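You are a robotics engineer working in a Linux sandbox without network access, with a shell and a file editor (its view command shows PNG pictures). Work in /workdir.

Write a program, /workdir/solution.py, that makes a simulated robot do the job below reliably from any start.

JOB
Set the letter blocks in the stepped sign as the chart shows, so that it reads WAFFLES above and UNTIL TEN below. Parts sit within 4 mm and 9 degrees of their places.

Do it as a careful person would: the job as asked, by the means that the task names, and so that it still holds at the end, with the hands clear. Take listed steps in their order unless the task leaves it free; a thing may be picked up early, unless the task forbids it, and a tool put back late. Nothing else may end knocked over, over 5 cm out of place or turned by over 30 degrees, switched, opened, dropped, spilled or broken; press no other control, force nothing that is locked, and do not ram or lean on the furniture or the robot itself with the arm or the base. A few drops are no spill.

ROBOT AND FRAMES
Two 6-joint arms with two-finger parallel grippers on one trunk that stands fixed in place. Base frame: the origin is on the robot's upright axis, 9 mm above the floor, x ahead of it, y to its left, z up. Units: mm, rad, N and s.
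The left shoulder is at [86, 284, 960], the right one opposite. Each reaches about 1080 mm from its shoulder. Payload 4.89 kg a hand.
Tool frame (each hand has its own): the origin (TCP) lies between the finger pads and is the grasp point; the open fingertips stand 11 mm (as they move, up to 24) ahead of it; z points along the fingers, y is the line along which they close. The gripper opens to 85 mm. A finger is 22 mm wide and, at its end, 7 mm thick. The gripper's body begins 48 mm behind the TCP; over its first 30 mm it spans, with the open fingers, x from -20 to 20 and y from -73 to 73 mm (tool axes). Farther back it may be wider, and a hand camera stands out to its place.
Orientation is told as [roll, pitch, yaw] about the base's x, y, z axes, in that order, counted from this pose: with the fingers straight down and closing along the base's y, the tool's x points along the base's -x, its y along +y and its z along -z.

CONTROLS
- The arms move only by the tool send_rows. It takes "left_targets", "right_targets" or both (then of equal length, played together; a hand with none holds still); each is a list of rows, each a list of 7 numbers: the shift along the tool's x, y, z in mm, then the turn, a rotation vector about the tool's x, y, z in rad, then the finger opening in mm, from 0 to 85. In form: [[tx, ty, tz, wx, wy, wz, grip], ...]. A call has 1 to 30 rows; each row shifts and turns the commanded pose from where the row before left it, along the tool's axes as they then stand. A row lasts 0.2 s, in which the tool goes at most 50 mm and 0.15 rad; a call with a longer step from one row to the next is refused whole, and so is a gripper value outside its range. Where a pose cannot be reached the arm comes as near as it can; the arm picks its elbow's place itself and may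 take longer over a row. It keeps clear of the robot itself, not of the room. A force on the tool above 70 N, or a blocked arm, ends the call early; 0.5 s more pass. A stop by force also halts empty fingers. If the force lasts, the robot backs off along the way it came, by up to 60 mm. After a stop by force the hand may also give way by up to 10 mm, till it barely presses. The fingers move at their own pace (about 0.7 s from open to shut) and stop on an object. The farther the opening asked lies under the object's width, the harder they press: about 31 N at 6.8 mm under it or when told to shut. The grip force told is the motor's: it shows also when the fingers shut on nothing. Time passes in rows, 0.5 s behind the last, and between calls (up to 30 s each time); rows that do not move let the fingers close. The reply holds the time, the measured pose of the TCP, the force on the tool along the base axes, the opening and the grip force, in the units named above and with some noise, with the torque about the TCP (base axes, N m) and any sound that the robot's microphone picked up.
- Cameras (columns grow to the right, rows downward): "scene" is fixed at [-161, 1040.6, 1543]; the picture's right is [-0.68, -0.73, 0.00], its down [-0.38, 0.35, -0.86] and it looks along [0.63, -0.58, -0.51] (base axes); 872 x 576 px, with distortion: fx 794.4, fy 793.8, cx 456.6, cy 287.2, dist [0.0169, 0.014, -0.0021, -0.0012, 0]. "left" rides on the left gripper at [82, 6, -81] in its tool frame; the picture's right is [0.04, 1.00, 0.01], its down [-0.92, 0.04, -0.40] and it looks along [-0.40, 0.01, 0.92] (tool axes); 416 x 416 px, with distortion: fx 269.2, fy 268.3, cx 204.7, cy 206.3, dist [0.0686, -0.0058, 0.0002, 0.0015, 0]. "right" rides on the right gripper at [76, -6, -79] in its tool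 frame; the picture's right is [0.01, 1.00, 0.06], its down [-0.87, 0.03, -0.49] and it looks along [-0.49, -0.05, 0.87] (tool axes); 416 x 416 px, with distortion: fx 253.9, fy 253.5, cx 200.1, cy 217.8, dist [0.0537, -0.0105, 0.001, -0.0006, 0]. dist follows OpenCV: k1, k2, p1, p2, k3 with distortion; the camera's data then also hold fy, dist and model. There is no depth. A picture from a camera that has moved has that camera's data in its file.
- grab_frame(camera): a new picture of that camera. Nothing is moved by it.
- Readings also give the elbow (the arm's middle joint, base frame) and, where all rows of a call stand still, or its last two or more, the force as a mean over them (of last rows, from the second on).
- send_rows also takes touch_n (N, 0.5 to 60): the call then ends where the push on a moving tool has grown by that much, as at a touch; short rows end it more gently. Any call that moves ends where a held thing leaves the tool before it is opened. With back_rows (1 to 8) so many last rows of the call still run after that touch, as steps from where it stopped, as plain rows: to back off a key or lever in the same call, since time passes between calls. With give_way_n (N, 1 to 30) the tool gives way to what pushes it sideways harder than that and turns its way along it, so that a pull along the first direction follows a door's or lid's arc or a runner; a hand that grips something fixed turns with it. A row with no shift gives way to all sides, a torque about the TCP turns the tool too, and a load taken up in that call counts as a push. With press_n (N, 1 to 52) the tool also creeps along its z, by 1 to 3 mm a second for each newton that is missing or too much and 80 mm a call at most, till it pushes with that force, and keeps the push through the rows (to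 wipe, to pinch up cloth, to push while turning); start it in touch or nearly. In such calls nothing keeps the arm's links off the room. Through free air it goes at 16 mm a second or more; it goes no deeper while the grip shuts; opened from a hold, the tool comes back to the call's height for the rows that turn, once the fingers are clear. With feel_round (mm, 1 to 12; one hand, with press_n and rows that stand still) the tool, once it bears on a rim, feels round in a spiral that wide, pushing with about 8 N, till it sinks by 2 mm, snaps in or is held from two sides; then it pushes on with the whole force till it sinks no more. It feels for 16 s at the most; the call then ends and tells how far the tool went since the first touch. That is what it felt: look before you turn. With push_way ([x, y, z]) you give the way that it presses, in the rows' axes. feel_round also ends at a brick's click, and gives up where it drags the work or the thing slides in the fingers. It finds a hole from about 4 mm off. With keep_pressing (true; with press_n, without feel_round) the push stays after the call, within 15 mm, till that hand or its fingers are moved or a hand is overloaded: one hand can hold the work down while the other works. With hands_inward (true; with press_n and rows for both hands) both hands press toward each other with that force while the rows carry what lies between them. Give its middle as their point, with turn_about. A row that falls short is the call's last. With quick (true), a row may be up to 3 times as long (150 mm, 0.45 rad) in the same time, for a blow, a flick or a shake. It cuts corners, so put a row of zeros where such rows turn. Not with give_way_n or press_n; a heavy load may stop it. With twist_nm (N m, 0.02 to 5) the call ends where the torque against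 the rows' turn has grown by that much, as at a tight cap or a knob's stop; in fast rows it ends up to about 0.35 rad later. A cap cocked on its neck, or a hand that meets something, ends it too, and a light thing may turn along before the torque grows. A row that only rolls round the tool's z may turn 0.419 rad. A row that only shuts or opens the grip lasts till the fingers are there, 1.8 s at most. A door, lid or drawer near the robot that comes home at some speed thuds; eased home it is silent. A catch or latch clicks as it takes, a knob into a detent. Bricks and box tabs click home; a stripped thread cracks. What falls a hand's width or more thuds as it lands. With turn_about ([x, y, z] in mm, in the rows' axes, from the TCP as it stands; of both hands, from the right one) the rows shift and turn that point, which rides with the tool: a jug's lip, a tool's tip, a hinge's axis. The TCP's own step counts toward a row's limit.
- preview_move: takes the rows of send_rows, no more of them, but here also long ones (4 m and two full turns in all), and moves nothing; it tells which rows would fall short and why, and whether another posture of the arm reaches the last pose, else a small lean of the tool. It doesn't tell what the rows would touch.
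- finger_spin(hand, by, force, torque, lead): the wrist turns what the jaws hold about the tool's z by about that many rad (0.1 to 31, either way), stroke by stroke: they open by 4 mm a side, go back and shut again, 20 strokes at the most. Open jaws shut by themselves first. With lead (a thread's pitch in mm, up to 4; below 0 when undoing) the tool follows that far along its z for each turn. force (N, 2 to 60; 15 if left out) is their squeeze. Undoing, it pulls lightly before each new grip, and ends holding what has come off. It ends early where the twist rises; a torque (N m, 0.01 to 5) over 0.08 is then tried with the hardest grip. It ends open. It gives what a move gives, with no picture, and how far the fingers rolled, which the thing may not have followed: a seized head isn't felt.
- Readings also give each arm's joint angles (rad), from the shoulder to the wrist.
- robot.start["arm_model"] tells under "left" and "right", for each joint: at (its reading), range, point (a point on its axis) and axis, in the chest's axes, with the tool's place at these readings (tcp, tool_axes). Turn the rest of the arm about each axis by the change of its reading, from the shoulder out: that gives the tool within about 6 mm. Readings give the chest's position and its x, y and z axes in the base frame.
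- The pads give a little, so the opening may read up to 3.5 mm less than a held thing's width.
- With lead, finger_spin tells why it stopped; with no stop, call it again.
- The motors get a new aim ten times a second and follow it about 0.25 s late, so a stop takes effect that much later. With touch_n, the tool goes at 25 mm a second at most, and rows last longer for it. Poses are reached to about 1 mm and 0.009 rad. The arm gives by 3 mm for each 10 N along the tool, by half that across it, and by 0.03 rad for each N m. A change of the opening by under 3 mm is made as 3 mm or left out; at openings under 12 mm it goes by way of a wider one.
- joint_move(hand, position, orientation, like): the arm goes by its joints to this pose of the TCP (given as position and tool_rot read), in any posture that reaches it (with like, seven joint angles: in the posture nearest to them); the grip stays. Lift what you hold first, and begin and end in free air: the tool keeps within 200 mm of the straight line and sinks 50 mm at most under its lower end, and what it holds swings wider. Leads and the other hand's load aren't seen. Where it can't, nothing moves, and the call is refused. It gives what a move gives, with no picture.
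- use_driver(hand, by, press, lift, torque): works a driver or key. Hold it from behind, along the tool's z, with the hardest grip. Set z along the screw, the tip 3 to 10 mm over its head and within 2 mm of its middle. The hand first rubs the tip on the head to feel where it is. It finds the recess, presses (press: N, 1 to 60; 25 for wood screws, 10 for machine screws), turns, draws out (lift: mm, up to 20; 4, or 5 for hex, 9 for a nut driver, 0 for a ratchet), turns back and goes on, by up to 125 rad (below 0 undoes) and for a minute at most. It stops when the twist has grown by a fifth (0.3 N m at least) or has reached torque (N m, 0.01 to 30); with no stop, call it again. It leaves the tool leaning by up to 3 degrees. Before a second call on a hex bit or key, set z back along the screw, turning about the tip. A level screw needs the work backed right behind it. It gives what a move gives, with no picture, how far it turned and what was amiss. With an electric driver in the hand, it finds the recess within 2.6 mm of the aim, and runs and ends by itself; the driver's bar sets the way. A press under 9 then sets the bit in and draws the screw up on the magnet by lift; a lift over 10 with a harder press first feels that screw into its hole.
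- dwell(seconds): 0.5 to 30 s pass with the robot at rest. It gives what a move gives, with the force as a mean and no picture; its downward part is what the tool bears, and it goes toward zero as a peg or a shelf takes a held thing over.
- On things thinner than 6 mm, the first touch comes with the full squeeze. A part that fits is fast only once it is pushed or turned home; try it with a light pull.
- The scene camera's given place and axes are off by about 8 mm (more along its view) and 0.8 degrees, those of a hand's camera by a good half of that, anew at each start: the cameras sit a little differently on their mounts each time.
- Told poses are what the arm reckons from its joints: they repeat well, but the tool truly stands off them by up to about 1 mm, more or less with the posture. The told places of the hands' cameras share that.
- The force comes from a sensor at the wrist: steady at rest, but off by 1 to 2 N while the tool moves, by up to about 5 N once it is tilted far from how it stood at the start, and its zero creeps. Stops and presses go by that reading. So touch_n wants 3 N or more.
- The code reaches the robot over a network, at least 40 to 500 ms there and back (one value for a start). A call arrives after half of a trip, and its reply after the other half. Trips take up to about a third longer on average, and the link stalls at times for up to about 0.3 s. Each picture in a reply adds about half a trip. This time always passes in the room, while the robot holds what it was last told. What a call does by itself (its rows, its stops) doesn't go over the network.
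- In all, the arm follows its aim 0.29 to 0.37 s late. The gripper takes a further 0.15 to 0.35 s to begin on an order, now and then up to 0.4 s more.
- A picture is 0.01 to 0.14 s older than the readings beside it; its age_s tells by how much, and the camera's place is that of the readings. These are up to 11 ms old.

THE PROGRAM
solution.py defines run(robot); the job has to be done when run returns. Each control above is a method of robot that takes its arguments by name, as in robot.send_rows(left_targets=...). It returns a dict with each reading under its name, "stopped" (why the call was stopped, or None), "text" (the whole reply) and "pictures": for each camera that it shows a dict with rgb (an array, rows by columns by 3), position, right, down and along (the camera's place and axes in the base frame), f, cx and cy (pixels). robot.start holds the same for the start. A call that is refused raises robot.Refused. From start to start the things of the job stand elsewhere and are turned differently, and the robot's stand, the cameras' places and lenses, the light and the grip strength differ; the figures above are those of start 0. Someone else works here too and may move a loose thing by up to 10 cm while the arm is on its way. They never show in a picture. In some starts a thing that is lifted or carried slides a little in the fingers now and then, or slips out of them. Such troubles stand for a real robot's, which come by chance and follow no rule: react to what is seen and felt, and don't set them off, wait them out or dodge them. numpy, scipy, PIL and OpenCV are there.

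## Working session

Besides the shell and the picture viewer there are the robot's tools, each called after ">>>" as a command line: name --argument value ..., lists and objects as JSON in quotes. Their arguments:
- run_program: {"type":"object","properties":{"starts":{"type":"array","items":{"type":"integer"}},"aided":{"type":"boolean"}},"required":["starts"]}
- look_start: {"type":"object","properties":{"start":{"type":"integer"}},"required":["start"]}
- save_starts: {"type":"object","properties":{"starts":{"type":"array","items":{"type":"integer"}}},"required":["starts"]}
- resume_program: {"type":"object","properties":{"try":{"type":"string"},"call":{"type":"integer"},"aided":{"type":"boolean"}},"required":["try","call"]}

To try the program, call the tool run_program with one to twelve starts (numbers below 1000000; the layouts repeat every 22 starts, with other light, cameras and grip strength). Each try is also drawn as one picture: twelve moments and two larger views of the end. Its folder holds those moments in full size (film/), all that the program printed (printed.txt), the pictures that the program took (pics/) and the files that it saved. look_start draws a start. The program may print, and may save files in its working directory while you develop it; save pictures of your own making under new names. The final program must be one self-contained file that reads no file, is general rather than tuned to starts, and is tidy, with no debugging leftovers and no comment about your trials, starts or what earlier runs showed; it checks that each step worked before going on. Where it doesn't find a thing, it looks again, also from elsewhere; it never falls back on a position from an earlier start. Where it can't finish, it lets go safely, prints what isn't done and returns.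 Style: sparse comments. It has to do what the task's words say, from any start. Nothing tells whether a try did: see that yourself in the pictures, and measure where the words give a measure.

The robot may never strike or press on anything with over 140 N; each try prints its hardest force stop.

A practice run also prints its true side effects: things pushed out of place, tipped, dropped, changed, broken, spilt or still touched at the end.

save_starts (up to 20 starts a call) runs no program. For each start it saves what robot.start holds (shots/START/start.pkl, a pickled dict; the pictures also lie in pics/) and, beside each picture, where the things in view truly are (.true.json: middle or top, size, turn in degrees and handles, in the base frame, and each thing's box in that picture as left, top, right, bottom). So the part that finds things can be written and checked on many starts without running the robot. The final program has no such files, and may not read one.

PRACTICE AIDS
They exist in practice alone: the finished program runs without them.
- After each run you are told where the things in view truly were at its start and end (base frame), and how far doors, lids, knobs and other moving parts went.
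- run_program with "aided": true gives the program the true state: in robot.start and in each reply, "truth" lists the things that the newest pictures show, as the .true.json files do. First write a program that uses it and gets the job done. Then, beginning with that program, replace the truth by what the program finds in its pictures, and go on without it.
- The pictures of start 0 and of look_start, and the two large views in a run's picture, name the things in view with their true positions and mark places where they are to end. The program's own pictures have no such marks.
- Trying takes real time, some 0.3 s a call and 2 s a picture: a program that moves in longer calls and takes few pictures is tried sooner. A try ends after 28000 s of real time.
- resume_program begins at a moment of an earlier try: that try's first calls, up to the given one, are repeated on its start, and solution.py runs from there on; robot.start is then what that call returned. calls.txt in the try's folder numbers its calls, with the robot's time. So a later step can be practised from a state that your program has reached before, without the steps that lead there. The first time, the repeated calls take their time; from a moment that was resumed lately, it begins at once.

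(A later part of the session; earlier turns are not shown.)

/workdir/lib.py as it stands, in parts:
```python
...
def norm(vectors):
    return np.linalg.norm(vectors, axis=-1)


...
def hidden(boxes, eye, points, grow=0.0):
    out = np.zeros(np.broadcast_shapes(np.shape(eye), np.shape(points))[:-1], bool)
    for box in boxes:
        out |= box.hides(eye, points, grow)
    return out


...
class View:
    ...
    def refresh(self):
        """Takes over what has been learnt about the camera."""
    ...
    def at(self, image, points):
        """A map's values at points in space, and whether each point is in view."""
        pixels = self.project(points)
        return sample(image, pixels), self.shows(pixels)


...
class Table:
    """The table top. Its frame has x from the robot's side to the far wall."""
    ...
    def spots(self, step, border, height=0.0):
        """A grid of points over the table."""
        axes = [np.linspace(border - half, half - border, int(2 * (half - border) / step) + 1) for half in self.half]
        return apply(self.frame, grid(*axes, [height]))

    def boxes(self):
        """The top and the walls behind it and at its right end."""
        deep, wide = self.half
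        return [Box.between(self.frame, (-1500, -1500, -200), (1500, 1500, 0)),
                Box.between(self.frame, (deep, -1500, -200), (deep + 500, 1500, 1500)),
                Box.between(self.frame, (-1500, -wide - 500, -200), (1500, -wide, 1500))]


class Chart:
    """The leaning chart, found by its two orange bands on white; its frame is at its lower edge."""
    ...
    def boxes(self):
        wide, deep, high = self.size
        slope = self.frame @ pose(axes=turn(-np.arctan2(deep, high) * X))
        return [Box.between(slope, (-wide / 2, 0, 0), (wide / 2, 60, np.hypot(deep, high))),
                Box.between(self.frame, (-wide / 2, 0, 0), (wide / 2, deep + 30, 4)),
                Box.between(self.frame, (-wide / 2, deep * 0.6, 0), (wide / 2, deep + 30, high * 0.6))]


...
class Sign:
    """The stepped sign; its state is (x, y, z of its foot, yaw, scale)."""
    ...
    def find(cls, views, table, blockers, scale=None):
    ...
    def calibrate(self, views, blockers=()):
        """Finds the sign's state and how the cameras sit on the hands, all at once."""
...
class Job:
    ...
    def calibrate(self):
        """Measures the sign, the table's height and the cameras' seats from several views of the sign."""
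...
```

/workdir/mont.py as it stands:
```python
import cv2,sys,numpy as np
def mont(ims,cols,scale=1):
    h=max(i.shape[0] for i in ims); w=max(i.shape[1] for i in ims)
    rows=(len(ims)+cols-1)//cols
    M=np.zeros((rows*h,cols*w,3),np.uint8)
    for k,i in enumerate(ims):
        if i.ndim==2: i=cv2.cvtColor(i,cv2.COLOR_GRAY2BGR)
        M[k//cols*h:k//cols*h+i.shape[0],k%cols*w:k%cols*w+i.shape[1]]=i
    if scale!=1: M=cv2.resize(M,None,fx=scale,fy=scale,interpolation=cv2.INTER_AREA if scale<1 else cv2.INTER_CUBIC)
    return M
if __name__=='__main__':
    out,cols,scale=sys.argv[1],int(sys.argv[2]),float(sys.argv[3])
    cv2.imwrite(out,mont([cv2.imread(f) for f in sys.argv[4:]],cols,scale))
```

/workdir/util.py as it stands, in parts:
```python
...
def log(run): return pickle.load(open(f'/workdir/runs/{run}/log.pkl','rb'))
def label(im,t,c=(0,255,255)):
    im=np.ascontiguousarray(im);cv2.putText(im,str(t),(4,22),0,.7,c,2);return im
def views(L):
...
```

```bash
cd /workdir && cat src/p6_arm.py src/p7_job.py dev_survey.py build.py util.py
```

```text
# ---------------------------------------------------------------- moving an arm

class Arm:
    FINGER_SPARE, HAND_SPARE, LINK_SPARE = 1.0, 6.0, 12.0

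    def __init__(self, robot, name):
        self.robot, self.name = robot, name
        self.shape = Kinematics(robot.start["arm_model"][name], np.array(robot.start["chest position"]))
        self.camera = Camera()
        self.note(robot.start)
        self.grip = min(self.gap, 85.0)
        self.view = self.look()
        self.told_mount = inverse(self.tool) @ self.view.told
        lens, along = self.told_mount[:3, 3], self.told_mount[:3, 2]
        self.hand_balls = np.array(
            [(0, y, -68, 22) for y in (-25, 0, 25)] + [(0, y, -92, 26) for y in (-22, 22)]
            + [(0, 0, z, 41) for z in (-112, -135)] + [(-44, y, z, 19) for y in (-10, 10) for z in (-104, -124)]
            + [(*(lens - 14 * along), 24), (*(lens * 0.7 - 50 * Z), 16)], float)

    @property
    def mount(self):
        return self.told_mount @ self.camera.mount(self.camera.correction)

    @property
    def posture(self):
        return self.shape.solve(self.tool)[0]

    def note(self, reply):
        axes = Rotation.from_euler("xyz", reply[self.name + "_tool_rot"]).as_matrix() @ FINGERS_DOWN
        self.tool = pose(reply[self.name + "_position"], axes)
        self.gap = float(reply[self.name + "_finger_gap"])
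        self.force = np.array(reply[self.name + "_contact_force"], float)

    def look(self):
        picture = self.robot.grab_frame(camera=self.name)["pictures"][self.name]
        return View(picture, self.camera, self.tool, self.gap)

    def balls(self, postures, gap, load=None):
        """Centres and radii, with room to spare, of balls for the hand with its load and for the links."""
        groups = [finger_balls(gap) + [0, 0, 0, self.FINGER_SPARE], self.hand_balls + [0, 0, 0, self.HAND_SPARE]]
        hand = np.vstack(groups if load is None else groups + [load])
        links, radii = self.shape.link_balls(postures)
        return (apply(self.shape.tool_pose(postures), hand[:, :3]), hand[:, 3]), (links, radii + self.LINK_SPARE)

    def clearance(self, postures, boxes, gap, load=None):
        """The room that the hand and the links have in each posture."""
        return np.array([room(*balls, boxes) for balls in self.balls(postures, gap, load)])

    def outline(self):
        """Boxes round the arm as it stands, for the other arm to keep off."""
        return [Box.between(pose(), (centres - radii[:, None]).min(0), (centres + radii[:, None]).max(0))
                for centres, radii in self.balls(self.posture, self.gap)]

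    def send(self, tools, grip=None, **options):
        """Sends one row for each pose and tells why the arm stopped, if it did."""
        self.grip = self.grip if grip is None else float(np.clip(grip, 0, 85))
        steps = inverse(np.array([self.tool, *tools[:-1]])) @ np.array(tools)
        rows = np.column_stack([steps[:, :3, 3], Rotation.from_matrix(steps[:, :3, :3]).as_rotvec(),
                                np.full(len(steps), self.grip)]).tolist()
        for first in range(0, len(rows), 30):
            try:
                reply = self.robot.send_rows(**{self.name + "_targets": rows[first:first + 30]}, **options)
            except self.robot.Refused as refusal:
                raise Trouble(f"a move was refused: {refusal}") from None
            self.note(reply)
            if reply["stopped"]:
                return reply["stopped"]
        return None

    def line(self, goal, step=25.0, start=None):
        start = self.tool if start is None else start
        swing = Rotation.from_matrix(start[:3, :3].T @ goal[:3, :3]).as_rotvec()
        shift = goal[:3, 3] - start[:3, 3]
        count = int(max(norm(shift) / step, norm(swing) / 0.13)) + 1
        shares = np.arange(1, count + 1)[:, None] / count
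        return list(pose(start[:3, 3] + shares * shift, start[:3, :3] @ turn(shares * swing)))

    def follow(self, tools, grip=None):
        stopped = self.send(tools, grip)
        distance, angle = difference(self.tool, tools[-1])
        if not stopped and (distance > 3 or angle > 0.03):
            self.send([self.tool] * 3)
            distance, angle = difference(self.tool, tools[-1])
        if stopped or distance > 8 or angle > 0.08:
            raise Trouble(f"the {self.name} hand did not arrive ({stopped or 'it fell short'})")

    def slide(self, goal, step=25.0, grip=None):
        self.follow(self.line(goal, step), grip)

    def settle(self, goal, within=0.25):
        """Corrects what is left of a move's error."""
        for _ in range(3):
            distance, angle = difference(self.tool, goal)
            if distance < within and angle < 0.006:
                break
            self.follow(self.line(goal) + [goal])

        self.send([self.tool] * 2, opening)

    def route(self, goal, boxes, gap, load=None):
        """Tool poses along a clear way to a posture, or None."""
        start = self.posture
        ends = self.clearance(np.array([start, goal]), boxes, gap, load)
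        rises = [np.array([0, -up - back / 2, back, 0, 0, 0]) for back in (0, 0.5, 1.0) for up in (0, 0.05, 0.1, 0.18, 0.3)]
        pairs = sorted(itertools.product(rises, repeat=2), key=lambda pair: -pair[0][1] - pair[1][1])
        for first, second in pairs:
            corners = [start, start + first, goal + second, goal]
            postures = np.vstack([start[None]] + [self.leg(a, b) for a, b in zip(corners, corners[1:]) if (a != b).any()])
            tools = self.shape.tool_pose(postures)
            if (postures[:, 1] < min(-0.6, start[1])).any() or (postures[:, 2] > 2.7).any():
                continue
            travel = np.concatenate([[0], np.cumsum(norm(np.diff(tools[:, :3, 3], axis=0)))])
            wanted = np.minimum(ends[0, 0] + 0.15 * travel, ends[0, 1] + 0.15 * (travel[-1] - travel))
            hand, links = self.clearance(postures, boxes, gap, load)
            if (hand >= np.minimum(20, wanted) - 2).all() and links.min() >= min(0, ends[1].min()) - 3:
                return list(tools[2::2]) + [tools[-1]]
        return None

    def leg(self, start, end):
        """Postures from one to another, two for each row, with a halt at the end."""
        shares = np.linspace(0, 1, 13)
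        tools = self.shape.tool_pose(start + shares[:, None] * (end - start))
        steps = inverse(tools[:-1]) @ tools[1:]
        effort = np.maximum(norm(steps[:, :3, 3]) / 42, Rotation.from_matrix(steps[:, :3, :3]).magnitude() / 0.135)
        effort = np.concatenate([[0], np.cumsum(np.maximum(effort, np.abs(end - start)[:3].max() / 12 / 0.14))])
        shares = np.interp(np.linspace(0, effort[-1], 2 * int(effort[-1] + 1) + 1), effort, shares)
        return start + np.concatenate([shares[1:], [1, 1]])[:, None] * (end - start)

    def viewpoints(self, target, distances, slants):
        """Camera poses that look at a point and that the arm can take, with their postures."""
        rows = grid(np.arange(16) * np.pi / 8, np.radians(slants), np.arange(10) * np.pi / 5, distances)
        axes = turn(rows[:, :1] * Z) @ turn(rows[:, 1:2] * Y) @ turn(rows[:, 2:3] * Z) @ FINGERS_DOWN
        cameras = pose(target - rows[:, 3:] * axes[:, :, 2], axes)
        tools = cameras @ inverse(self.mount)
        postures, fine = self.shape.solve(tools)
        fine &= (tools[:, 2, 2] < -0.5) & (postures[:, 2] > 0.3) & (postures[:, 3] < 0.5) & (np.abs(postures[:, 4]) < 0.8)
        return cameras[fine], postures[fine]

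    def would_show(self, cameras, points):
        """Whether each point would be well inside the picture from each camera pose."""
        local = apply(inverse(cameras), points)
        pixels = self.view.pixels(local) / self.view.size
        return (local[..., 2] > 50) & (pixels > 0.07).all(-1) & (pixels < (0.93, 0.66)).all(-1)


# ---------------------------------------------------------------- the job

class Job:
    def __init__(self, robot):
        self.arms = [Arm(robot, "left"), Arm(robot, "right")]
        self.views = [arm.view for arm in self.arms]
        self.table = self.chart = self.sign = None
        self.blocks, self.trays = [], []
        self.parked = set()
        self.surveyed = False

    def boxes(self, without=None):
        boxes = self.table.boxes() + [Box(box.frame, box.half + 4) for box in self.chart.boxes()] + self.trays
        if not self.surveyed:
            return boxes + [Box(self.table.frame, (*self.table.half, 70))]
        return boxes + self.sign.boxes() + [block.box for block in self.blocks if block is not without]

    def other(self, arm):
        return self.arms[arm is self.arms[0]]

    def travel(self, arm, posture, grip=None, load=None, without=None):
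        gap = arm.gap if grip is None else max(arm.gap, grip)
        tools = arm.route(posture, self.boxes(without) + self.other(arm).outline(), gap, load)
        if tools is None:
            raise Trouble(f"there is no clear way for the {arm.name} arm")
        self.parked.discard(arm)
        arm.follow(tools, grip)

    def park(self, arm):
        if arm not in self.parked:
            self.travel(arm, np.array([self.table.yaw, -0.25, 1.85, 0, 0, np.clip(arm.posture[5], -1, 1)]))
            self.parked.add(arm)

    def take(self, arm):
        self.views.append(arm.look())
        return self.views[-1]

    def look_at(self, target, worth, distances, slants, arms=None):
        """Takes the most worthwhile picture of a point; worth rates camera poses, 0 being useless."""
        options = []
        for arm in arms or self.arms:
            cameras, postures = arm.viewpoints(target, distances, slants)
            if len(cameras):
                effort = np.abs(postures - arm.posture).max(1) + 3 * (self.other(arm) not in self.parked)
                values = worth(arm, cameras, postures) / (1 + 0.05 * effort)
                best = np.argsort(-values)[:300]
                hand, links = arm.clearance(postures[best], self.boxes(), arm.gap)
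                best = best[(values[best] > 0) & (hand > 20) & (links > 15)]
                options += [(values[index], arm, postures[index]) for index in best[:2]]
        for _, arm, posture in sorted(options, key=lambda option: -option[0]):
            try:
                self.park(self.other(arm))
                self.travel(arm, posture)
                return self.take(arm)
            except Trouble as trouble:
                print("While looking:", trouble)
        return None

    def look_round(self, rise, yaws):
        """Pans both cameras over the table, with the wrists near where they stand."""
        for arm in self.arms:
            wrist = arm.tool[:3, 3] - arm.shape.tool * arm.tool[:3, 2]
            wrist[2] = arm.shape.shoulder[2] + rise
            for yaw in yaws:
                axes = turn(yaw * Z) @ turn(-0.35 * Y) @ FINGERS_DOWN
                goal = pose(wrist + arm.shape.tool * axes[:, 2], axes)
                arm.follow(arm.line(goal, 40) + [goal])
                self.take(arm)
            self.relearn(arm)

    def relearn(self, arm):
        views = [view for view in self.views if view.camera is arm.camera]
        arm.camera.learn_colours(views)
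        for view in views:
            view.refresh()

    def find_furniture(self):
        self.look_round(370, (-0.45, 0.65))
        self.table = Table(self.views, USUAL_TABLE_HEIGHT)
        self.chart = Chart(self.views, self.table)
        self.sign = Sign.find(self.views, self.table, self.chart.boxes())

    def view_sign(self, earlier=(), arms=None, distances=(190, 240, 300, 380, 460)):
        """Takes a sharp picture of the pockets that differs from the earlier ones."""
        mouths, step = self.sign.mouths(), self.sign.boxes()[2:]

        def worth(arm, cameras, _):
            eyes = cameras[:, None, :3, 3]
            shown = arm.would_show(cameras, mouths) & ~hidden(step, eyes, mouths, -0.2)
            value = (shown * unit(eyes - mouths)[..., 2] ** 2 / norm(eyes - mouths)).sum(1)
            for view in earlier:
                swing = Rotation.from_matrix(view.frame[:3, :3].T @ cameras[:, :3, :3]).magnitude()
                value *= (0.05 + swing.clip(0, 1.6)) * (0.3 + ramp(norm(eyes[:, 0] - view.eye), 0, 150))
            return value

        return self.look_at(mouths.mean(0), worth, distances, (5, 15, 25, 35, 45), arms)

    def calibrate(self):
        """Measures the sign, the table's height and the cameras' seats from several views of the sign."""
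        views, matches = [], []
        for arm in self.arms:
            for attempt in range(7):
                own = [view for view in views if view.camera is arm.camera]
                view = self.view_sign(own, [arm]) if matches else self.view_sign(own, [arm], (300, 380))
                if view is None:
                    break
                views.append(view)
                if not matches:
                    self.sign = Sign.find(views, self.table, self.chart.boxes()) or self.sign
                matches = self.sign.calibrate(views)
                if sum(edges.view.camera is arm.camera for edges in matches) >= 4:
                    break
            self.relearn(arm)
        if len(matches) < 3:
            raise Trouble("the sign was not found")
        print(self.sign.state, len(matches), len(views))
        self.table = Table(self.views, self.sign.state[2])
        self.chart = Chart(self.views, self.table)

    def cover(self, spots, first_view=0):
        """Takes pictures till each spot has been seen well from two places."""
        blockers = self.chart.boxes() + self.sign.boxes()

        def sharp(eyes):
            rays = eyes - spots
            return (norm(rays) < 450) & (unit(rays)[..., 2] > 0.72) & ~hidden(blockers, eyes, spots)

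        given_up = np.zeros(len(spots), bool)
        for _ in range(14):
            count, first_eye = np.zeros(len(spots)), np.full(spots.shape, 1e4)
            for view in self.views[first_view:]:
                seen = view.shows(view.project(spots), 12) & sharp(view.eye) & (norm(first_eye - view.eye) > 80)
                first_eye[seen & (count == 0)] = view.eye
                count += seen
            need = np.clip(2 - count, 0, 2) * ~given_up
            if need.sum() < 3:
                return
            near = norm(spots[:, None] - spots) < 170
            group = near[np.argmax(near @ need * (need > 0))]

            def worth(arm, cameras, _):
                eyes = cameras[:, None, :3, 3]
                return (arm.would_show(cameras, spots) & sharp(eyes) & (norm(first_eye - eyes) > 85)) @ need - 1

            if not self.look_at(np.average(spots, 0, need * group), worth, (260, 340), (5, 15, 25, 35)):
                given_up |= group

    def reachable_spots(self):
        spots = self.table.spots(45, 30, 20)
        reach = np.min([norm((spots - arm.shape.shoulder)[:, :2]) for arm in self.arms], 0)
        near = np.min([box.distance(spots) for box in self.chart.boxes() + self.sign.boxes()], 0)
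        behind = (apply(inverse(self.chart.frame), spots)[:, 1] > 0) & (np.abs(apply(inverse(self.chart.frame), spots)[:, 0]) < self.chart.size[0] / 2)
        return spots[(reach < 1110) & (near > 20) & ~behind]


import pickle, time, traceback
np.set_printoptions(precision=3, suppress=True, linewidth=200)
class Spy:
    def __init__(s, robot):
        s.r=robot; s.start=robot.start; s.Refused=robot.Refused; s.log=[]; s.last=robot.start; s.tag=''
    def send_rows(s, **k):
        s.last=s.r.send_rows(**k)
        if s.last['stopped']: print('STOP', s.last['stopped'])
        if 'short' in s.last['text']: print('SHORT',[l for l in s.last['text'].split('\n') if 'short' in l or 'joint angles' in l])
        return s.last
    def grab_frame(s, camera):
        r=s.r.grab_frame(camera=camera); l=s.last
        s.log.append(dict(cam=camera,pic=r['pictures'][camera],truth=r.get('truth'),tag=s.tag,gap=l[camera+'_finger_gap'],time=l['time'],
            tool=pose(l[camera+'_position'],Rotation.from_euler('xyz',l[camera+'_tool_rot']).as_matrix()@FINGERS_DOWN)))
        return r
def run(robot):
    spy=Spy(robot)
    try:
        job=Job(spy); spy.tag='pan'
        job.find_furniture()
        spy.tag='cal'; job.calibrate(); print(job.table.frame[:3,3],job.table.half*2,job.chart.frame[:3,3])
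        spy.tag='cover'; job.cover(job.reachable_spots())
        for a in job.arms: job.park(a)
        print(len(job.views),'views', time.process_time())
    except Exception: traceback.print_exc(file=__import__('sys').stdout)
    pickle.dump(spy.log,open('log.pkl','wb'))
import glob,sys
parts=sorted(glob.glob('/workdir/src/p*.py'))
code=''.join(open(p).read() for p in parts).rstrip()+'\n'
open('/workdir/lib.py','w').write(code)
for extra in sys.argv[1:]: code+='\n\n'+open(extra).read()
open('/workdir/solution.py','w').write(code)
import pickle,cv2,numpy as np
from reach import truth
from mont import mont
def proj(p,P):
    R=np.array([p['right'],p['down'],p['along']]);q=(np.asarray(P,float)-p['position'])@R.T
    z=np.maximum(q[...,2],1);x=q[...,0]/z;y=q[...,1]/z;r=x*x+y*y
    k1,k2,p1,p2,k3=p['dist'];r=np.minimum(r,2);k=1+k1*r+k2*r*r
    return np.stack([p['cx']+p['f']*(x*k+2*p1*x*y+p2*(r+2*x*x)),p['cy']+p['fy']*(y*k+p1*(r+2*y*y)+2*p2*x*y)],-1)
def start(s): return pickle.load(open(f'/workdir/shots/{s}/start.pkl','rb'))
def ortho(p,z,res=4,x=(1500,-100),y=(1300,-900)):
    X,Y=np.meshgrid(np.arange(x[0],x[1],-res),np.arange(y[0],y[1],-res),indexing='ij')
    uv=proj(p,np.stack([X,Y,X*0+z],-1)).astype(np.float32)
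    return cv2.remap(p['rgb'][...,::-1],uv[...,0],uv[...,1],cv2.INTER_LINEAR)
def log(run): return pickle.load(open(f'/workdir/runs/{run}/log.pkl','rb'))
def label(im,t,c=(0,255,255)):
    im=np.ascontiguousarray(im);cv2.putText(im,str(t),(4,22),0,.7,c,2);return im
def views(L):
    import lib
    C={'left':lib.Camera(),'right':lib.Camera()}
    V=[lib.View(l['pic'],C[l['cam']],l['tool'],l['gap']) for l in L]
    for v,l in zip(V,L): v.tag=l['tag'];v.name=l['cam']
    for c in C.values():
        c.learn_colours([v for v in V if v.camera is c and v.tag in('','pan','cal')])
    for v in V: v.refresh()
    return V,C
np.set_printoptions(precision=3, suppress=True, linewidth=200)
```

```bash
cd /workdir && python3 build.py dev_survey.py && cat reach.py | head -40 && ls runs && cat mont.py
```

```text
import json,numpy as np
from scipy.spatial.transform import Rotation as Ro
def truth(s):
    th={}
    for c in ['scene','left','right']:
        for t in json.load(open(f'/workdir/shots/{s}/pics/000_{c}.true.json'))['things']:
            th[(t['name'],tuple(t.get('centre',t.get('top'))))]=t
    return [t for t in th.values() if 'sign' in t['name']][0],[t for t in th.values() if 'block' in t['name']]
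def ext(side,p,z):
    S=np.array([60,420*side,960.]);W=p-242*z-S
    r=np.hypot(W[0],W[1]);h=np.arctan2(W[1],W[0])+side*np.arcsin(134/r)
    n=np.array([-np.sin(h),np.cos(h),0]);d=np.cross(z,n);d/=np.linalg.norm(d)
    V=W-100*d+134*side*n
    return np.linalg.norm(V)
def rng(p,u,lim=812):
    o=[]
    for side in (1,-1):
        ok=[t for t in range(-60,61,5) if ext(side,p,np.sin(np.radians(t))*u+np.cos(np.radians(t))*np.array([0,0,-1]))<lim]
        o.append(min(ok,key=abs) if ok else None)
    return o
if __name__=='__main__':
  for s in range(22):
    sg,bl=truth(s)
    k=sg['size'][0]/340; a=np.radians(sg['yaw']);u=np.array([np.cos(a),np.sin(a),0]);v=np.array([-u[1],u[0],0])
    z0=sg['foot_top_z'][0]
    c=np.array(sg['centre']);c[2]=z0
    f=lambda o:'/'.join('x' if t is None else str(t) for t in o)
    print(s,'up ',' '.join(f(rng(c+k*(u*36*(i-3)+v*27+[0,0,90]),u)) for i in range(7)),'| low',' '.join(f(rng(c+k*(u*36*(i-4)-v*27+[0,0,60]),u)) for i in range(9)))
    out=[]
    for b in bl:
        a=np.radians(b['yaw']);u=np.array([np.cos(a),np.sin(a),0]);v=np.array([-u[1],u[0],0])
        p=np.array(b['centre'])+[0,0,20]
        o=rng(p,u)
        if 0 not in o: out.append(f"{b['name'][7]}:{f(o)}(e{f(rng(p,v))})")
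    print('      far blocks',' '.join(out))
002_start1
005_start1
006_start0
006_start6
007_start10
007_start1009
007_start11
007_start14
007_start4
007_start8
import cv2,sys,numpy as np
def mont(ims,cols,scale=1):
    h=max(i.shape[0] for i in ims); w=max(i.shape[1] for i in ims)
    rows=(len(ims)+cols-1)//cols
    M=np.zeros((rows*h,cols*w,3),np.uint8)
    for k,i in enumerate(ims):
        if i.ndim==2: i=cv2.cvtColor(i,cv2.COLOR_GRAY2BGR)
        M[k//cols*h:k//cols*h+i.shape[0],k%cols*w:k%cols*w+i.shape[1]]=i
    if scale!=1: M=cv2.resize(M,None,fx=scale,fy=scale,interpolation=cv2.INTER_AREA if scale<1 else cv2.INTER_CUBIC)
    return M
if __name__=='__main__':
    out,cols,scale=sys.argv[1],int(sys.argv[2]),float(sys.argv[3])
    cv2.imwrite(out,mont([cv2.imread(f) for f in sys.argv[4:]],cols,scale))
```

>>> run_program --starts '[4,6,8,11,14,1009]' --aided true

```text
start 4: the program ran to its end; ended at 141 s after 60 calls; force stops 0; side effects: none; picture: runs/008_start4/film.png
truly, at the start (base frame, mm): stepped sign middle [700.0, 494.0, 767.0], turned -54.0 degrees; letter n block middle [354.0, 675.0, 760.0], turned -7.0 degrees; letter f block middle [598.0, 361.0, 760.0], turned 113.0 degrees; letter s block middle [678.0, 804.0, 760.0], turned -165.0 degrees; letter f block middle [450.0, 881.0, 760.0], turned -83.0 degrees; letter l block middle [676.0, 686.0, 760.0], turned -16.0 degrees; letter w block middle [736.0, 613.0, 760.0], turned 70.0 degrees; letter t block middle [537.0, 426.0, 760.0], turned -160.0 degrees; letter t block middle [677.0, 366.0, 760.0], turned 103.0 degrees; letter a block middle [751.0, 90.0, 760.0], turned -51.0 degrees; letter n block middle [1004.0, 373.0, 760.0], turned 134.0 degrees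; letter l block middle [707.0, 319.0, 760.0], turned -44.0 degrees; letter e block middle [891.0, 365.0, 760.0], turned -73.0 degrees; letter i block middle [770.0, 19.0, 760.0], turned -40.0 degrees; letter u block middle [1054.0, 182.0, 760.0], turned -121.0 degrees; letter e block middle [949.0, 124.0, 760.0], turned 2.0 degrees
truly, at the end (base frame, mm): stepped sign middle [700.0, 494.0, 767.0], turned -54.0 degrees; letter n block middle [354.0, 675.0, 760.0], turned -7.0 degrees; letter f block middle [598.0, 361.0, 760.0], turned 113.0 degrees; letter s block middle [678.0, 804.0, 760.0], turned -165.0 degrees; letter f block middle [450.0, 881.0, 760.0], turned -83.0 degrees; letter l block middle [676.0, 686.0, 760.0], turned -16.0 degrees; letter w block middle [736.0, 613.0, 760.0], turned 70.0 degrees; letter t block middle [537.0, 426.0, 760.0], turned -160.0 degrees; letter t block middle [677.0, 366.0, 760.0], turned 103.0 degrees; letter a block middle [751.0, 90.0, 760.0], turned -51.0 degrees; letter n block middle [1004.0, 373.0, 760.0], turned 134.0 degrees; letter l block middle [707.0, 319.0, 760.0], turned -44.0 degrees; letter e block middle [891.0, 365.0, 760.0], turned -73.0 degrees; letter i block middle [770.0, 19.0, 760.0], turned -40.0 degrees; letter u block middle [1054.0, 182.0, 760.0], turned -121.0 degrees; letter e block middle [949.0, 124.0, 760.0], turned 2.0 degrees
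While looking: there is no clear way for the right arm
While looking: there is no clear way for the right arm
[700.501 494.269 736.434   5.331   0.99 ] 6 6
[784.026 536.883 736.434] [ 711.069 1194.589] [843.733 597.766 736.434]
26 views 12.62244272

start 6: the program ran to its end; ended at 115 s after 52 calls; force stops 0; side effects: none; picture: runs/008_start6/film.png
truly, at the start (base frame, mm): stepped sign middle [864.0, 82.0, 772.0], turned -104.0 degrees; letter n block middle [1047.0, 298.0, 765.0], turned -145.0 degrees; letter f block middle [725.0, 36.0, 765.0], turned 124.0 degrees; letter s block middle [744.0, 256.0, 765.0], turned -59.0 degrees; letter f block middle [675.0, 110.0, 765.0], turned -30.0 degrees; letter l block middle [701.0, 190.0, 765.0], turned -36.0 degrees; letter w block middle [957.0, 466.0, 765.0], turned -76.0 degrees; letter t block middle [679.0, 340.0, 765.0], turned -132.0 degrees; letter t block middle [777.0, 158.0, 765.0], turned -74.0 degrees; letter a block middle [709.0, -391.0, 765.0], turned -87.0 degrees; letter n block middle [794.0, -334.0, 765.0], turned 19.0 degrees; letter l block middle [1005.0, -162.0, 765.0], turned 152.0 degrees; letter e block middle [670.0, -30.0, 765.0], turned 102.0 degrees; letter i block middle [934.0, -176.0, 765.0], turned -121.0 degrees; letter u block middle [973.0, 42.0, 765.0], turned -8.0 degrees; letter e block middle [644.0, -121.0, 765.0], turned -79.0 degrees
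truly, at the end (base frame, mm): stepped sign middle [864.0, 82.0, 772.0], turned -104.0 degrees; letter n block middle [1047.0, 298.0, 765.0], turned -145.0 degrees; letter f block middle [725.0, 36.0, 765.0], turned 124.0 degrees; letter s block middle [744.0, 256.0, 765.0], turned -59.0 degrees; letter f block middle [675.0, 110.0, 765.0], turned -30.0 degrees; letter l block middle [701.0, 190.0, 765.0], turned -36.0 degrees; letter w block middle [957.0, 466.0, 765.0], turned -76.0 degrees; letter t block middle [679.0, 340.0, 765.0], turned -132.0 degrees; letter t block middle [777.0, 158.0, 765.0], turned -74.0 degrees; letter a block middle [709.0, -391.0, 765.0], turned -87.0 degrees; letter n block middle [794.0, -334.0, 765.0], turned 19.0 degrees; letter l block middle [1005.0, -162.0, 765.0], turned 152.0 degrees; letter e block middle [670.0, -30.0, 765.0], turned 102.0 degrees; letter i block middle [934.0, -176.0, 765.0], turned -121.0 degrees; letter u block middle [973.0, 42.0, 765.0], turned -8.0 degrees; letter e block middle [644.0, -121.0, 765.0], turned -79.0 degrees
While looking: there is no clear way for the right arm
While looking: there is no clear way for the right arm
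[864.155  81.83  741.589   4.467   0.98 ] 4 4
[958.496  93.933 741.589] [ 717.67  1200.788] [1056.596   -6.149  741.589]
24 views 9.189467163

start 8: the program ran to its end; ended at 146 s after 63 calls; force stops 0; side effects: none; picture: runs/008_start8/film.png
truly, at the start (base frame, mm): stepped sign middle [693.0, 419.0, 763.0], turned -34.0 degrees; letter n block middle [537.0, 535.0, 756.0], turned -127.0 degrees; letter f block middle [668.0, 626.0, 756.0], turned -135.0 degrees; letter s block middle [471.0, 825.0, 756.0], turned -177.0 degrees; letter f block middle [352.0, 612.0, 756.0], turned -88.0 degrees; letter l block middle [437.0, 472.0, 756.0], turned -86.0 degrees; letter w block middle [646.0, 656.0, 756.0], turned -134.0 degrees; letter t block middle [677.0, 703.0, 756.0], turned 38.0 degrees; letter t block middle [414.0, 580.0, 756.0], turned 75.0 degrees; letter a block middle [973.0, 166.0, 756.0], turned 76.0 degrees; letter n block middle [726.0, 64.0, 756.0], turned -68.0 degrees; letter l block middle [509.0, 382.0, 756.0], turned 101.0 degrees; letter e block middle [886.0, -26.0, 756.0], turned 105.0 degrees; letter i block middle [657.0, 204.0, 756.0], turned -19.0 degrees; letter u block middle [677.0, 152.0, 756.0], turned 137.0 degrees; letter e block middle [687.0, 53.0, 756.0], turned 40.0 degrees
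truly, at the end (base frame, mm): stepped sign middle [693.0, 419.0, 763.0], turned -34.0 degrees; letter n block middle [537.0, 535.0, 756.0], turned -127.0 degrees; letter f block middle [668.0, 626.0, 756.0], turned -135.0 degrees; letter s block middle [471.0, 825.0, 756.0], turned -177.0 degrees; letter f block middle [352.0, 612.0, 756.0], turned -88.0 degrees; letter l block middle [437.0, 472.0, 756.0], turned -86.0 degrees; letter w block middle [646.0, 656.0, 756.0], turned -134.0 degrees; letter t block middle [677.0, 703.0, 756.0], turned 38.0 degrees; letter t block middle [414.0, 580.0, 756.0], turned 75.0 degrees; letter a block middle [973.0, 166.0, 756.0], turned 76.0 degrees; letter n block middle [726.0, 64.0, 756.0], turned -68.0 degrees; letter l block middle [509.0, 382.0, 756.0], turned 101.0 degrees; letter e block middle [886.0, -26.0, 756.0], turned 105.0 degrees; letter i block middle [657.0, 204.0, 756.0], turned -19.0 degrees; letter u block middle [677.0, 152.0, 756.0], turned 137.0 degrees; letter e block middle [687.0, 53.0, 756.0], turned 40.0 degrees
[693.863 419.251 733.963   5.688   0.929] 8 8
[786.52  486.806 733.963] [ 715.412 1208.195] [812.203 583.899 733.963]
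27 views 12.65130075

start 11: the program ran to its end; ended at 134 s after 56 calls; force stops 0; side effects: none; picture: runs/008_start11/film.png
truly, at the start (base frame, mm): stepped sign middle [844.0, 198.0, 771.0], turned -74.0 degrees; letter n block middle [913.0, 432.0, 764.0], turned -166.0 degrees; letter f block middle [918.0, 361.0, 764.0], turned 100.0 degrees; letter s block middle [748.0, 142.0, 764.0], turned -15.0 degrees; letter f block middle [937.0, 281.0, 764.0], turned 139.0 degrees; letter l block middle [694.0, 254.0, 764.0], turned -144.0 degrees; letter w block middle [610.0, 271.0, 764.0], turned -59.0 degrees; letter t block middle [740.0, 202.0, 764.0], turned -102.0 degrees; letter t block middle [704.0, 311.0, 764.0], turned 1.0 degrees; letter a block middle [758.0, -292.0, 764.0], turned 84.0 degrees; letter n block middle [1025.0, -201.0, 764.0], turned -175.0 degrees; letter l block middle [974.0, 106.0, 764.0], turned -63.0 degrees; letter e block middle [637.0, 203.0, 764.0], turned -104.0 degrees; letter i block middle [710.0, 61.0, 764.0], turned 108.0 degrees; letter u block middle [780.0, -90.0, 770.0], turned -63.0 degrees; letter e block middle [765.0, 60.0, 764.0], turned 103.0 degrees
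truly, at the end (base frame, mm): stepped sign middle [844.0, 198.0, 771.0], turned -74.0 degrees; letter n block middle [913.0, 432.0, 764.0], turned -166.0 degrees; letter f block middle [918.0, 361.0, 764.0], turned 100.0 degrees; letter s block middle [748.0, 142.0, 764.0], turned -15.0 degrees; letter f block middle [937.0, 281.0, 764.0], turned 139.0 degrees; letter l block middle [694.0, 254.0, 764.0], turned -144.0 degrees; letter w block middle [610.0, 271.0, 764.0], turned -59.0 degrees; letter t block middle [740.0, 202.0, 764.0], turned -102.0 degrees; letter t block middle [704.0, 311.0, 764.0], turned 1.0 degrees; letter a block middle [758.0, -292.0, 764.0], turned 84.0 degrees; letter n block middle [1025.0, -201.0, 764.0], turned -175.0 degrees; letter l block middle [974.0, 106.0, 764.0], turned -63.0 degrees; letter e block middle [637.0, 203.0, 764.0], turned -104.0 degrees; letter i block middle [710.0, 61.0, 764.0], turned 108.0 degrees; letter u block middle [780.0, -90.0, 770.0], turned -63.0 degrees; letter e block middle [765.0, 60.0, 764.0], turned 103.0 degrees
[843.594 197.821 737.692   4.988   0.972] 8 8
[925.746 216.593 737.692] [ 710.172 1199.972] [1018.722  184.381  737.692]
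26 views 11.720514642

start 14: the program ran to its end; ended at 165 s after 66 calls; force stops 0; side effects: none; picture: runs/008_start14/film.png
truly, at the start (base frame, mm): stepped sign middle [911.0, 76.0, 768.0], turned -97.0 degrees; letter n block middle [904.0, 301.0, 761.0], turned 64.0 degrees; letter f block middle [932.0, 512.0, 761.0], turned 12.0 degrees; letter s block middle [642.0, 531.0, 761.0], turned 1.0 degrees; letter f block middle [916.0, 349.0, 761.0], turned 1.0 degrees; letter l block middle [741.0, 246.0, 761.0], turned 45.0 degrees; letter w block middle [682.0, 152.0, 761.0], turned 23.0 degrees; letter t block middle [756.0, 520.0, 743.0], turned 53.0 degrees; letter t block middle [759.0, 189.0, 761.0], turned 65.0 degrees; letter a block middle [647.0, -257.0, 761.0], turned 120.0 degrees; letter n block middle [639.0, -174.0, 761.0], turned -115.0 degrees; letter l block middle [770.0, 126.0, 761.0], turned 118.0 degrees; letter e block middle [799.0, -13.0, 761.0], turned 136.0 degrees; letter i block middle [644.0, 60.0, 761.0], turned -117.0 degrees; letter u block middle [1033.0, -166.0, 761.0], turned 15.0 degrees; letter e block middle [921.0, -140.0, 761.0], turned 174.0 degrees
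truly, at the end (base frame, mm): stepped sign middle [911.0, 76.0, 768.0], turned -97.0 degrees; letter n block middle [904.0, 301.0, 761.0], turned 64.0 degrees; letter f block middle [932.0, 512.0, 761.0], turned 12.0 degrees; letter s block middle [642.0, 531.0, 761.0], turned 1.0 degrees; letter f block middle [916.0, 349.0, 761.0], turned 1.0 degrees; letter l block middle [741.0, 246.0, 761.0], turned 45.0 degrees; letter w block middle [682.0, 152.0, 761.0], turned 23.0 degrees; letter t block middle [756.0, 520.0, 743.0], turned 53.0 degrees; letter t block middle [759.0, 189.0, 761.0], turned 65.0 degrees; letter a block middle [647.0, -257.0, 761.0], turned 120.0 degrees; letter n block middle [639.0, -174.0, 761.0], turned -115.0 degrees; letter l block middle [770.0, 126.0, 761.0], turned 118.0 degrees; letter e block middle [799.0, -13.0, 761.0], turned 136.0 degrees; letter i block middle [644.0, 60.0, 761.0], turned -117.0 degrees; letter u block middle [1033.0, -166.0, 761.0], turned 15.0 degrees; letter e block middle [921.0, -140.0, 761.0], turned 174.0 degrees
[911.331  76.433 737.327  -1.691   0.99 ] 8 8
[929.367  98.322 737.327] [ 695.666 1203.42 ] [1050.692   90.673  737.327]
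28 views 12.110590512

start 1009: the program ran to its end; ended at 156 s after 63 calls; force stops 0; side effects: none; picture: runs/008_start1009/film.png
truly, at the start (base frame, mm): stepped sign middle [667.0, 95.0, 773.0], turned 93.0 degrees; letter n block middle [854.0, 163.0, 767.0], turned -6.0 degrees; letter f block middle [661.0, 354.0, 767.0], turned 108.0 degrees; letter s block middle [805.0, 282.0, 767.0], turned 131.0 degrees; letter f block middle [604.0, 425.0, 767.0], turned -6.0 degrees; letter l block middle [892.0, 565.0, 767.0], turned 156.0 degrees; letter w block middle [648.0, 415.0, 767.0], turned 96.0 degrees; letter t block middle [759.0, 226.0, 767.0], turned -32.0 degrees; letter t block middle [887.0, 219.0, 767.0], turned 155.0 degrees; letter a block middle [867.0, 39.0, 767.0], turned 168.0 degrees; letter n block middle [927.0, 70.0, 767.0], turned 130.0 degrees; letter l block middle [681.0, -304.0, 767.0], turned -87.0 degrees; letter e block middle [812.0, 76.0, 767.0], turned 89.0 degrees; letter i block middle [933.0, -176.0, 767.0], turned 125.0 degrees; letter u block middle [1001.0, -272.0, 767.0], turned -153.0 degrees; letter e block middle [694.0, -164.0, 767.0], turned 6.0 degrees
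truly, at the end (base frame, mm): stepped sign middle [667.0, 95.0, 773.0], turned 93.0 degrees; letter n block middle [854.0, 163.0, 767.0], turned -6.0 degrees; letter f block middle [661.0, 354.0, 767.0], turned 108.0 degrees; letter s block middle [805.0, 282.0, 767.0], turned 131.0 degrees; letter f block middle [604.0, 425.0, 767.0], turned -6.0 degrees; letter l block middle [892.0, 565.0, 767.0], turned 156.0 degrees; letter w block middle [648.0, 415.0, 767.0], turned 96.0 degrees; letter t block middle [759.0, 226.0, 767.0], turned -32.0 degrees; letter t block middle [887.0, 219.0, 767.0], turned 155.0 degrees; letter a block middle [867.0, 39.0, 767.0], turned 168.0 degrees; letter n block middle [927.0, 70.0, 767.0], turned 130.0 degrees; letter l block middle [681.0, -304.0, 767.0], turned -87.0 degrees; letter e block middle [812.0, 76.0, 767.0], turned 89.0 degrees; letter i block middle [933.0, -176.0, 767.0], turned 125.0 degrees; letter u block middle [1001.0, -272.0, 767.0], turned -153.0 degrees; letter e block middle [694.0, -164.0, 767.0], turned 6.0 degrees
SHORT ['left_joint angles: [-0.066, -0.251, 0.0, 1.852, 1.599, 1.569, -0.262]', 'right_joint angles: [0.78, 0.737, 0.0, 1.279, 2.229, 2.086, -2.606]', 'right hand out of reach, approached as far as the arm can: row 9 (row 9: the arm would meet the other arm; short by 13.0 mm and 0.14 rad)']
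While looking: the right hand did not arrive (it fell short)
[666.679  94.903 744.198   1.623   0.946] 8 8
[940.591 123.816 744.198] [ 706.864 1194.223] [996.301  84.821 744.198]
SHORT ['left_joint angles: [0.792, 1.084, 0.0, 0.534, 2.091, 1.974, -2.121]', 'left hand out of reach, approached as far as the arm can: row 26 (row 26: the arm would meet the other arm; short by 41.0 mm and 0.035 rad)', 'right_joint angles: [0.075, -0.251, 0.0, 1.854, 1.602, 1.569, -0.998]']
While looking: the left hand did not arrive (it fell short)
While looking: there is no clear way for the left arm
26 views 12.153293361
```

```bash
cd /workdir && cat > t_show.py <<'EOF'
import sys
from util import *
L=log(sys.argv[1])
idx=[i for i,l in enumerate(L) if l['tag'] in sys.argv[2].split(',')]
cv2.imwrite('tmp/m.png',mont([label(L[i]['pic']['rgb'][...,::-1],f"{i}{L[i]['cam'][0]}") for i in idx],4))
EOF
python3 t_show.py 008_start11 cover
```

```text
(no output)
```

View /workdir/tmp/m.png

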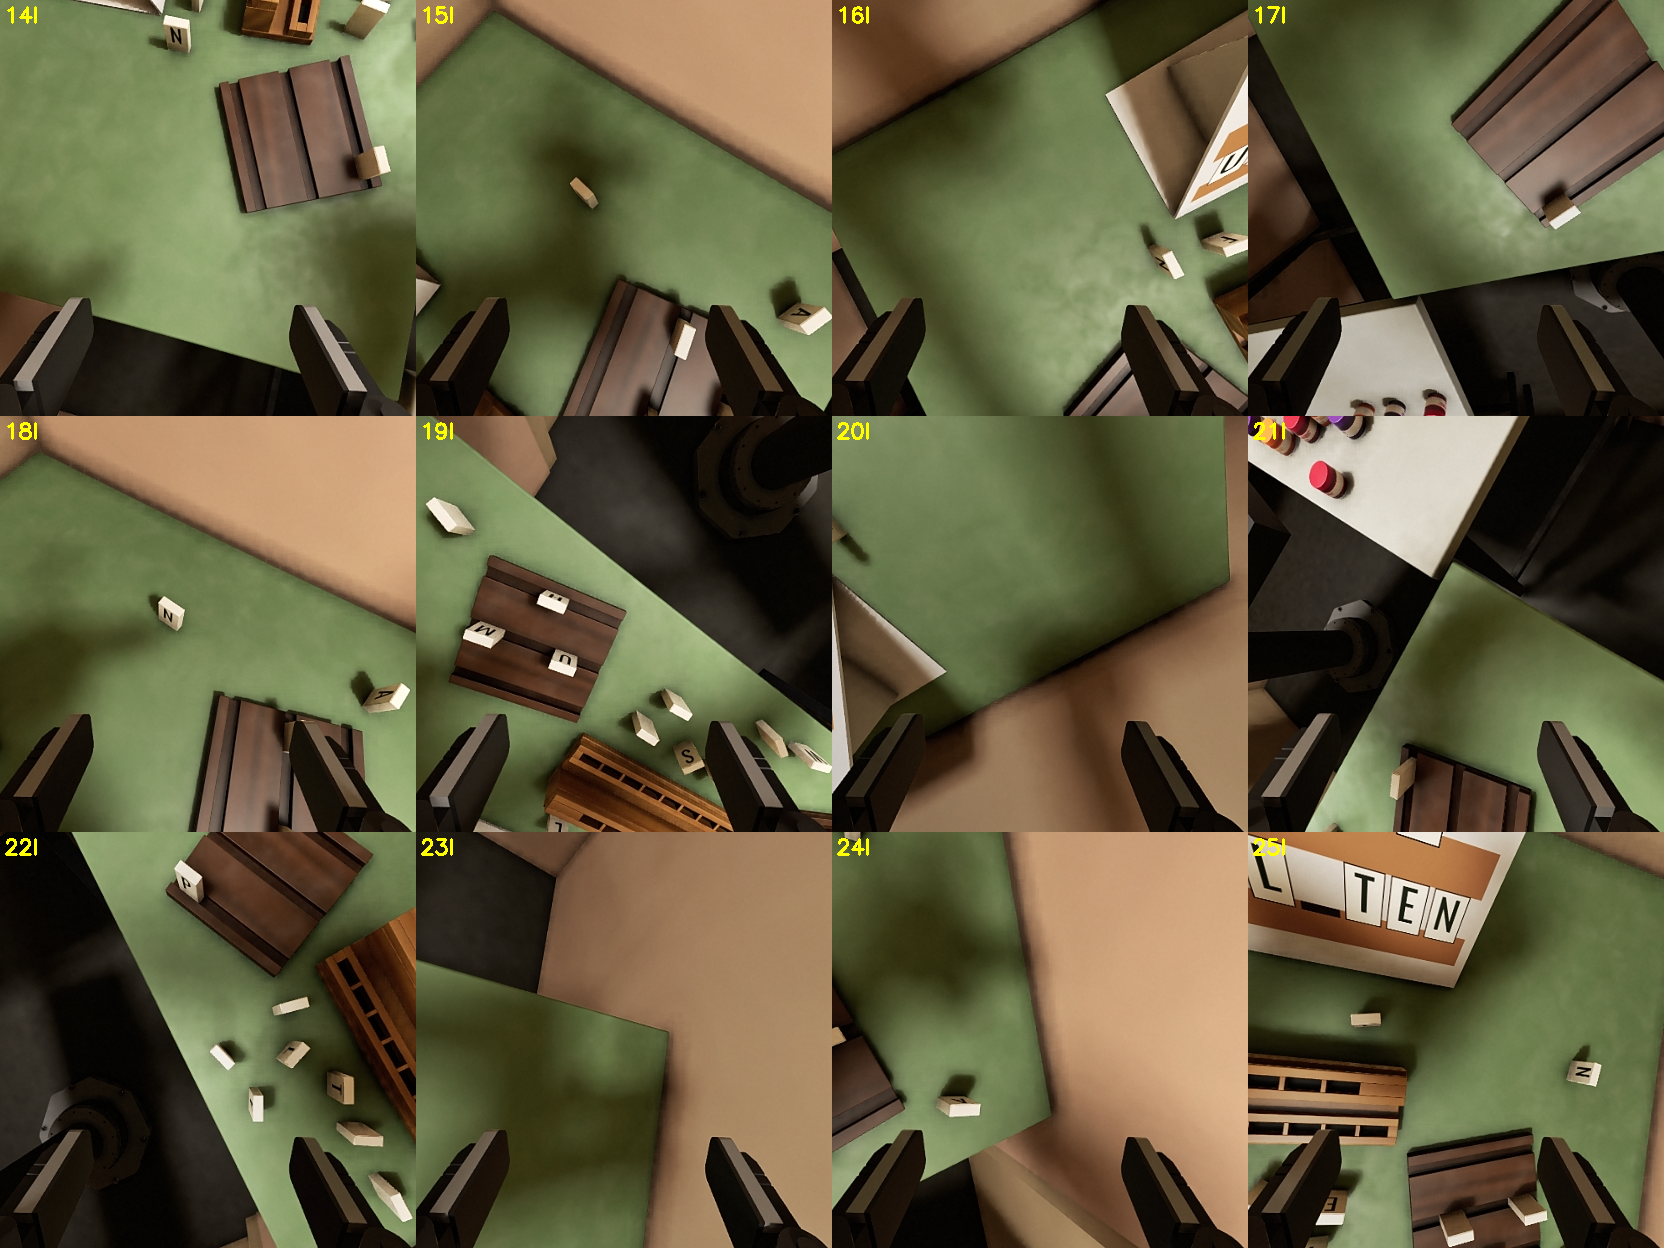

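```bash
cd /workdir && cat t_cal.py && cat > prep.py <<'EOF'
"""offline: rebuild calibrated state from a run log"""
import pickle,os,sys
from util import *
import lib
from lib import *
def things(L):
    th={}
    for l in L:
        for t in (l['truth'] or []):
            th[(t['name'],tuple(np.round(t.get('centre',t.get('top')))))]=t
    return list(th.values())
def prep(run,fresh=False):
    L=log(run); V,C=views(L)
    f=f'/workdir/tmp/cal_{run}.pkl'
    if fresh or not os.path.exists(f):
        pan=[v for v in V if v.tag in('','pan')]; cal=[v for v in V if v.tag=='cal']
        table=Table(pan,740.);chart=Chart(pan,table);sign=Sign.find(cal[:1],table,chart.boxes())
        for n in range(1,len(cal)+1): sign.calibrate(cal[:n])
        for v in V: v.refresh()
        table=Table(pan+cal,sign.state[2]);chart=Chart(pan+cal,table);chart.views=None
        pickle.dump((table.__dict__,chart.__dict__,sign.state,{k:c.correction for k,c in C.items()}),open(f,'wb'))
    t,c,s,cor=pickle.load(open(f,'rb'))
    table=Table.__new__(Table);table.__dict__=t;chart=Chart.__new__(Chart);chart.__dict__=c;sign=Sign(s)
    for k in C: C[k].correction=cor[k]
    for v in V: v.refresh()
    return L,V,table,chart,sign,things(L)
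RUNS=['008_start4','008_start6','008_start8','008_start11','008_start14','008_start1009']
if __name__=='__main__':
    for r in RUNS:
        L,V,table,chart,sign,th=prep(r,True)
        s=[t for t in th if 'sign' in t['name']][0]
        print(r,sign.state,s)
    print([t for t in th if 'block' in t['name']][0])
EOF
python3 prep.py
```

```text
from util import *
from lib import *
import sys,time
for run in sys.argv[1:]:
    run=run.split('/')[-1]
    V,C=views(log(run));s=int(run.split('start')[1])%22
    T=Table(V[:6],740);Ch=Chart(V[:6],T)
    cal=[v for v in V if v.tag=='cal']
    sg,_=truth(s);tr=np.array([*sg['centre'][:2],sg['foot_top_z'][0],np.radians(sg['yaw']),sg['size'][0]/360])
    w=lambda d:np.r_[d[:3],(d[3]+np.pi)%(2*np.pi)-np.pi,d[4]]
    t=time.time()
    S0=Sign.find(V[:6],T,Ch.boxes());S=Sign.find(cal,T,Ch.boxes());print(run,w(S0.state-tr),w(S.state-tr),end=' ')
    for k in range(2): M=S.calibrate(cal)
    print(w(S.state-tr),np.round([e.support(scaled(S.state)) for e in M],2),round(time.time()-t,1))
008_start4 [700.498 494.267 736.444   5.332   0.99 ] {'name': 'stepped sign', 'centre': [700.0, 494.0, 767.0], 'size': [358.0, 99.0, 62.0], 'yaw': -54.0, 'tilt': 0, 'foot_top_z': [737.0, 798.0]}
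008_start6 [864.152  81.827 741.617   4.467   0.98 ] {'name': 'stepped sign', 'centre': [864.0, 82.0, 772.0], 'size': [354.0, 98.0, 61.0], 'yaw': -104.0, 'tilt': 0, 'foot_top_z': [741.0, 802.0]}
008_start8 [693.86  419.247 733.958   5.688   0.929] {'name': 'stepped sign', 'centre': [693.0, 419.0, 763.0], 'size': [335.0, 93.0, 58.0], 'yaw': -34.0, 'tilt': 0, 'foot_top_z': [734.0, 792.0]}
008_start11 [843.595 197.824 737.681   4.987   0.972] {'name': 'stepped sign', 'centre': [844.0, 198.0, 771.0], 'size': [350.0, 97.0, 60.0], 'yaw': -74.0, 'tilt': 0, 'foot_top_z': [741.0, 801.0]}
008_start14 [911.332  76.431 737.331  -1.691   0.99 ] {'name': 'stepped sign', 'centre': [911.0, 76.0, 768.0], 'size': [356.0, 99.0, 61.0], 'yaw': -97.0, 'tilt': 0, 'foot_top_z': [737.0, 799.0]}
008_start1009 [666.676  94.903 744.206   1.622   0.946] {'name': 'stepped sign', 'centre': [667.0, 95.0, 773.0], 'size': [340.0, 94.0, 59.0], 'yaw': 93.0, 'tilt': 0, 'foot_top_z': [744.0, 802.0]}
{'name': 'letter n block', 'centre': [854.0, 163.0, 767.0], 'size': [30.0, 11.0, 45.0], 'yaw': -6.0, 'tilt': 0, 'foot_top_z': [744.0, 789.0]}
```

```bash
cd /workdir && cat > t_col.py <<'EOF'
from prep import *
ims=[]
for r in RUNS:
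    L,V,table,chart,sign,th=prep(r)
    # views that show most rack: pick cover views by dark-brown area on table
    sc=[]
    for v in V:
        sp=table.spots(10,20,6)
        g,s=v.at(v.green,sp); ok=s&(g<.5)&~hidden(chart.boxes()+sign.boxes(),v.eye,sp,10)
        sc.append((ok/norm(sp-v.eye)**2).sum())
    for i in np.argsort(sc)[::-1][[0,2]]:
        v=V[i]; c=v.camera; con=c.table[2]-c.white[2]
        d=(v.chroma-c.white)
        a=np.clip(128+d[...,2]/con*50,0,255).astype(np.uint8)
        ims+= [label(v.rgb[...,::-1],f'{r[9:]} {i} {con:.2f}'),cv2.applyColorMap(a,cv2.COLORMAP_TURBO)]
cv2.imwrite('tmp/m.png',mont(ims,6,0.75))
EOF
python3 t_col.py
```

```text
(no output)
```

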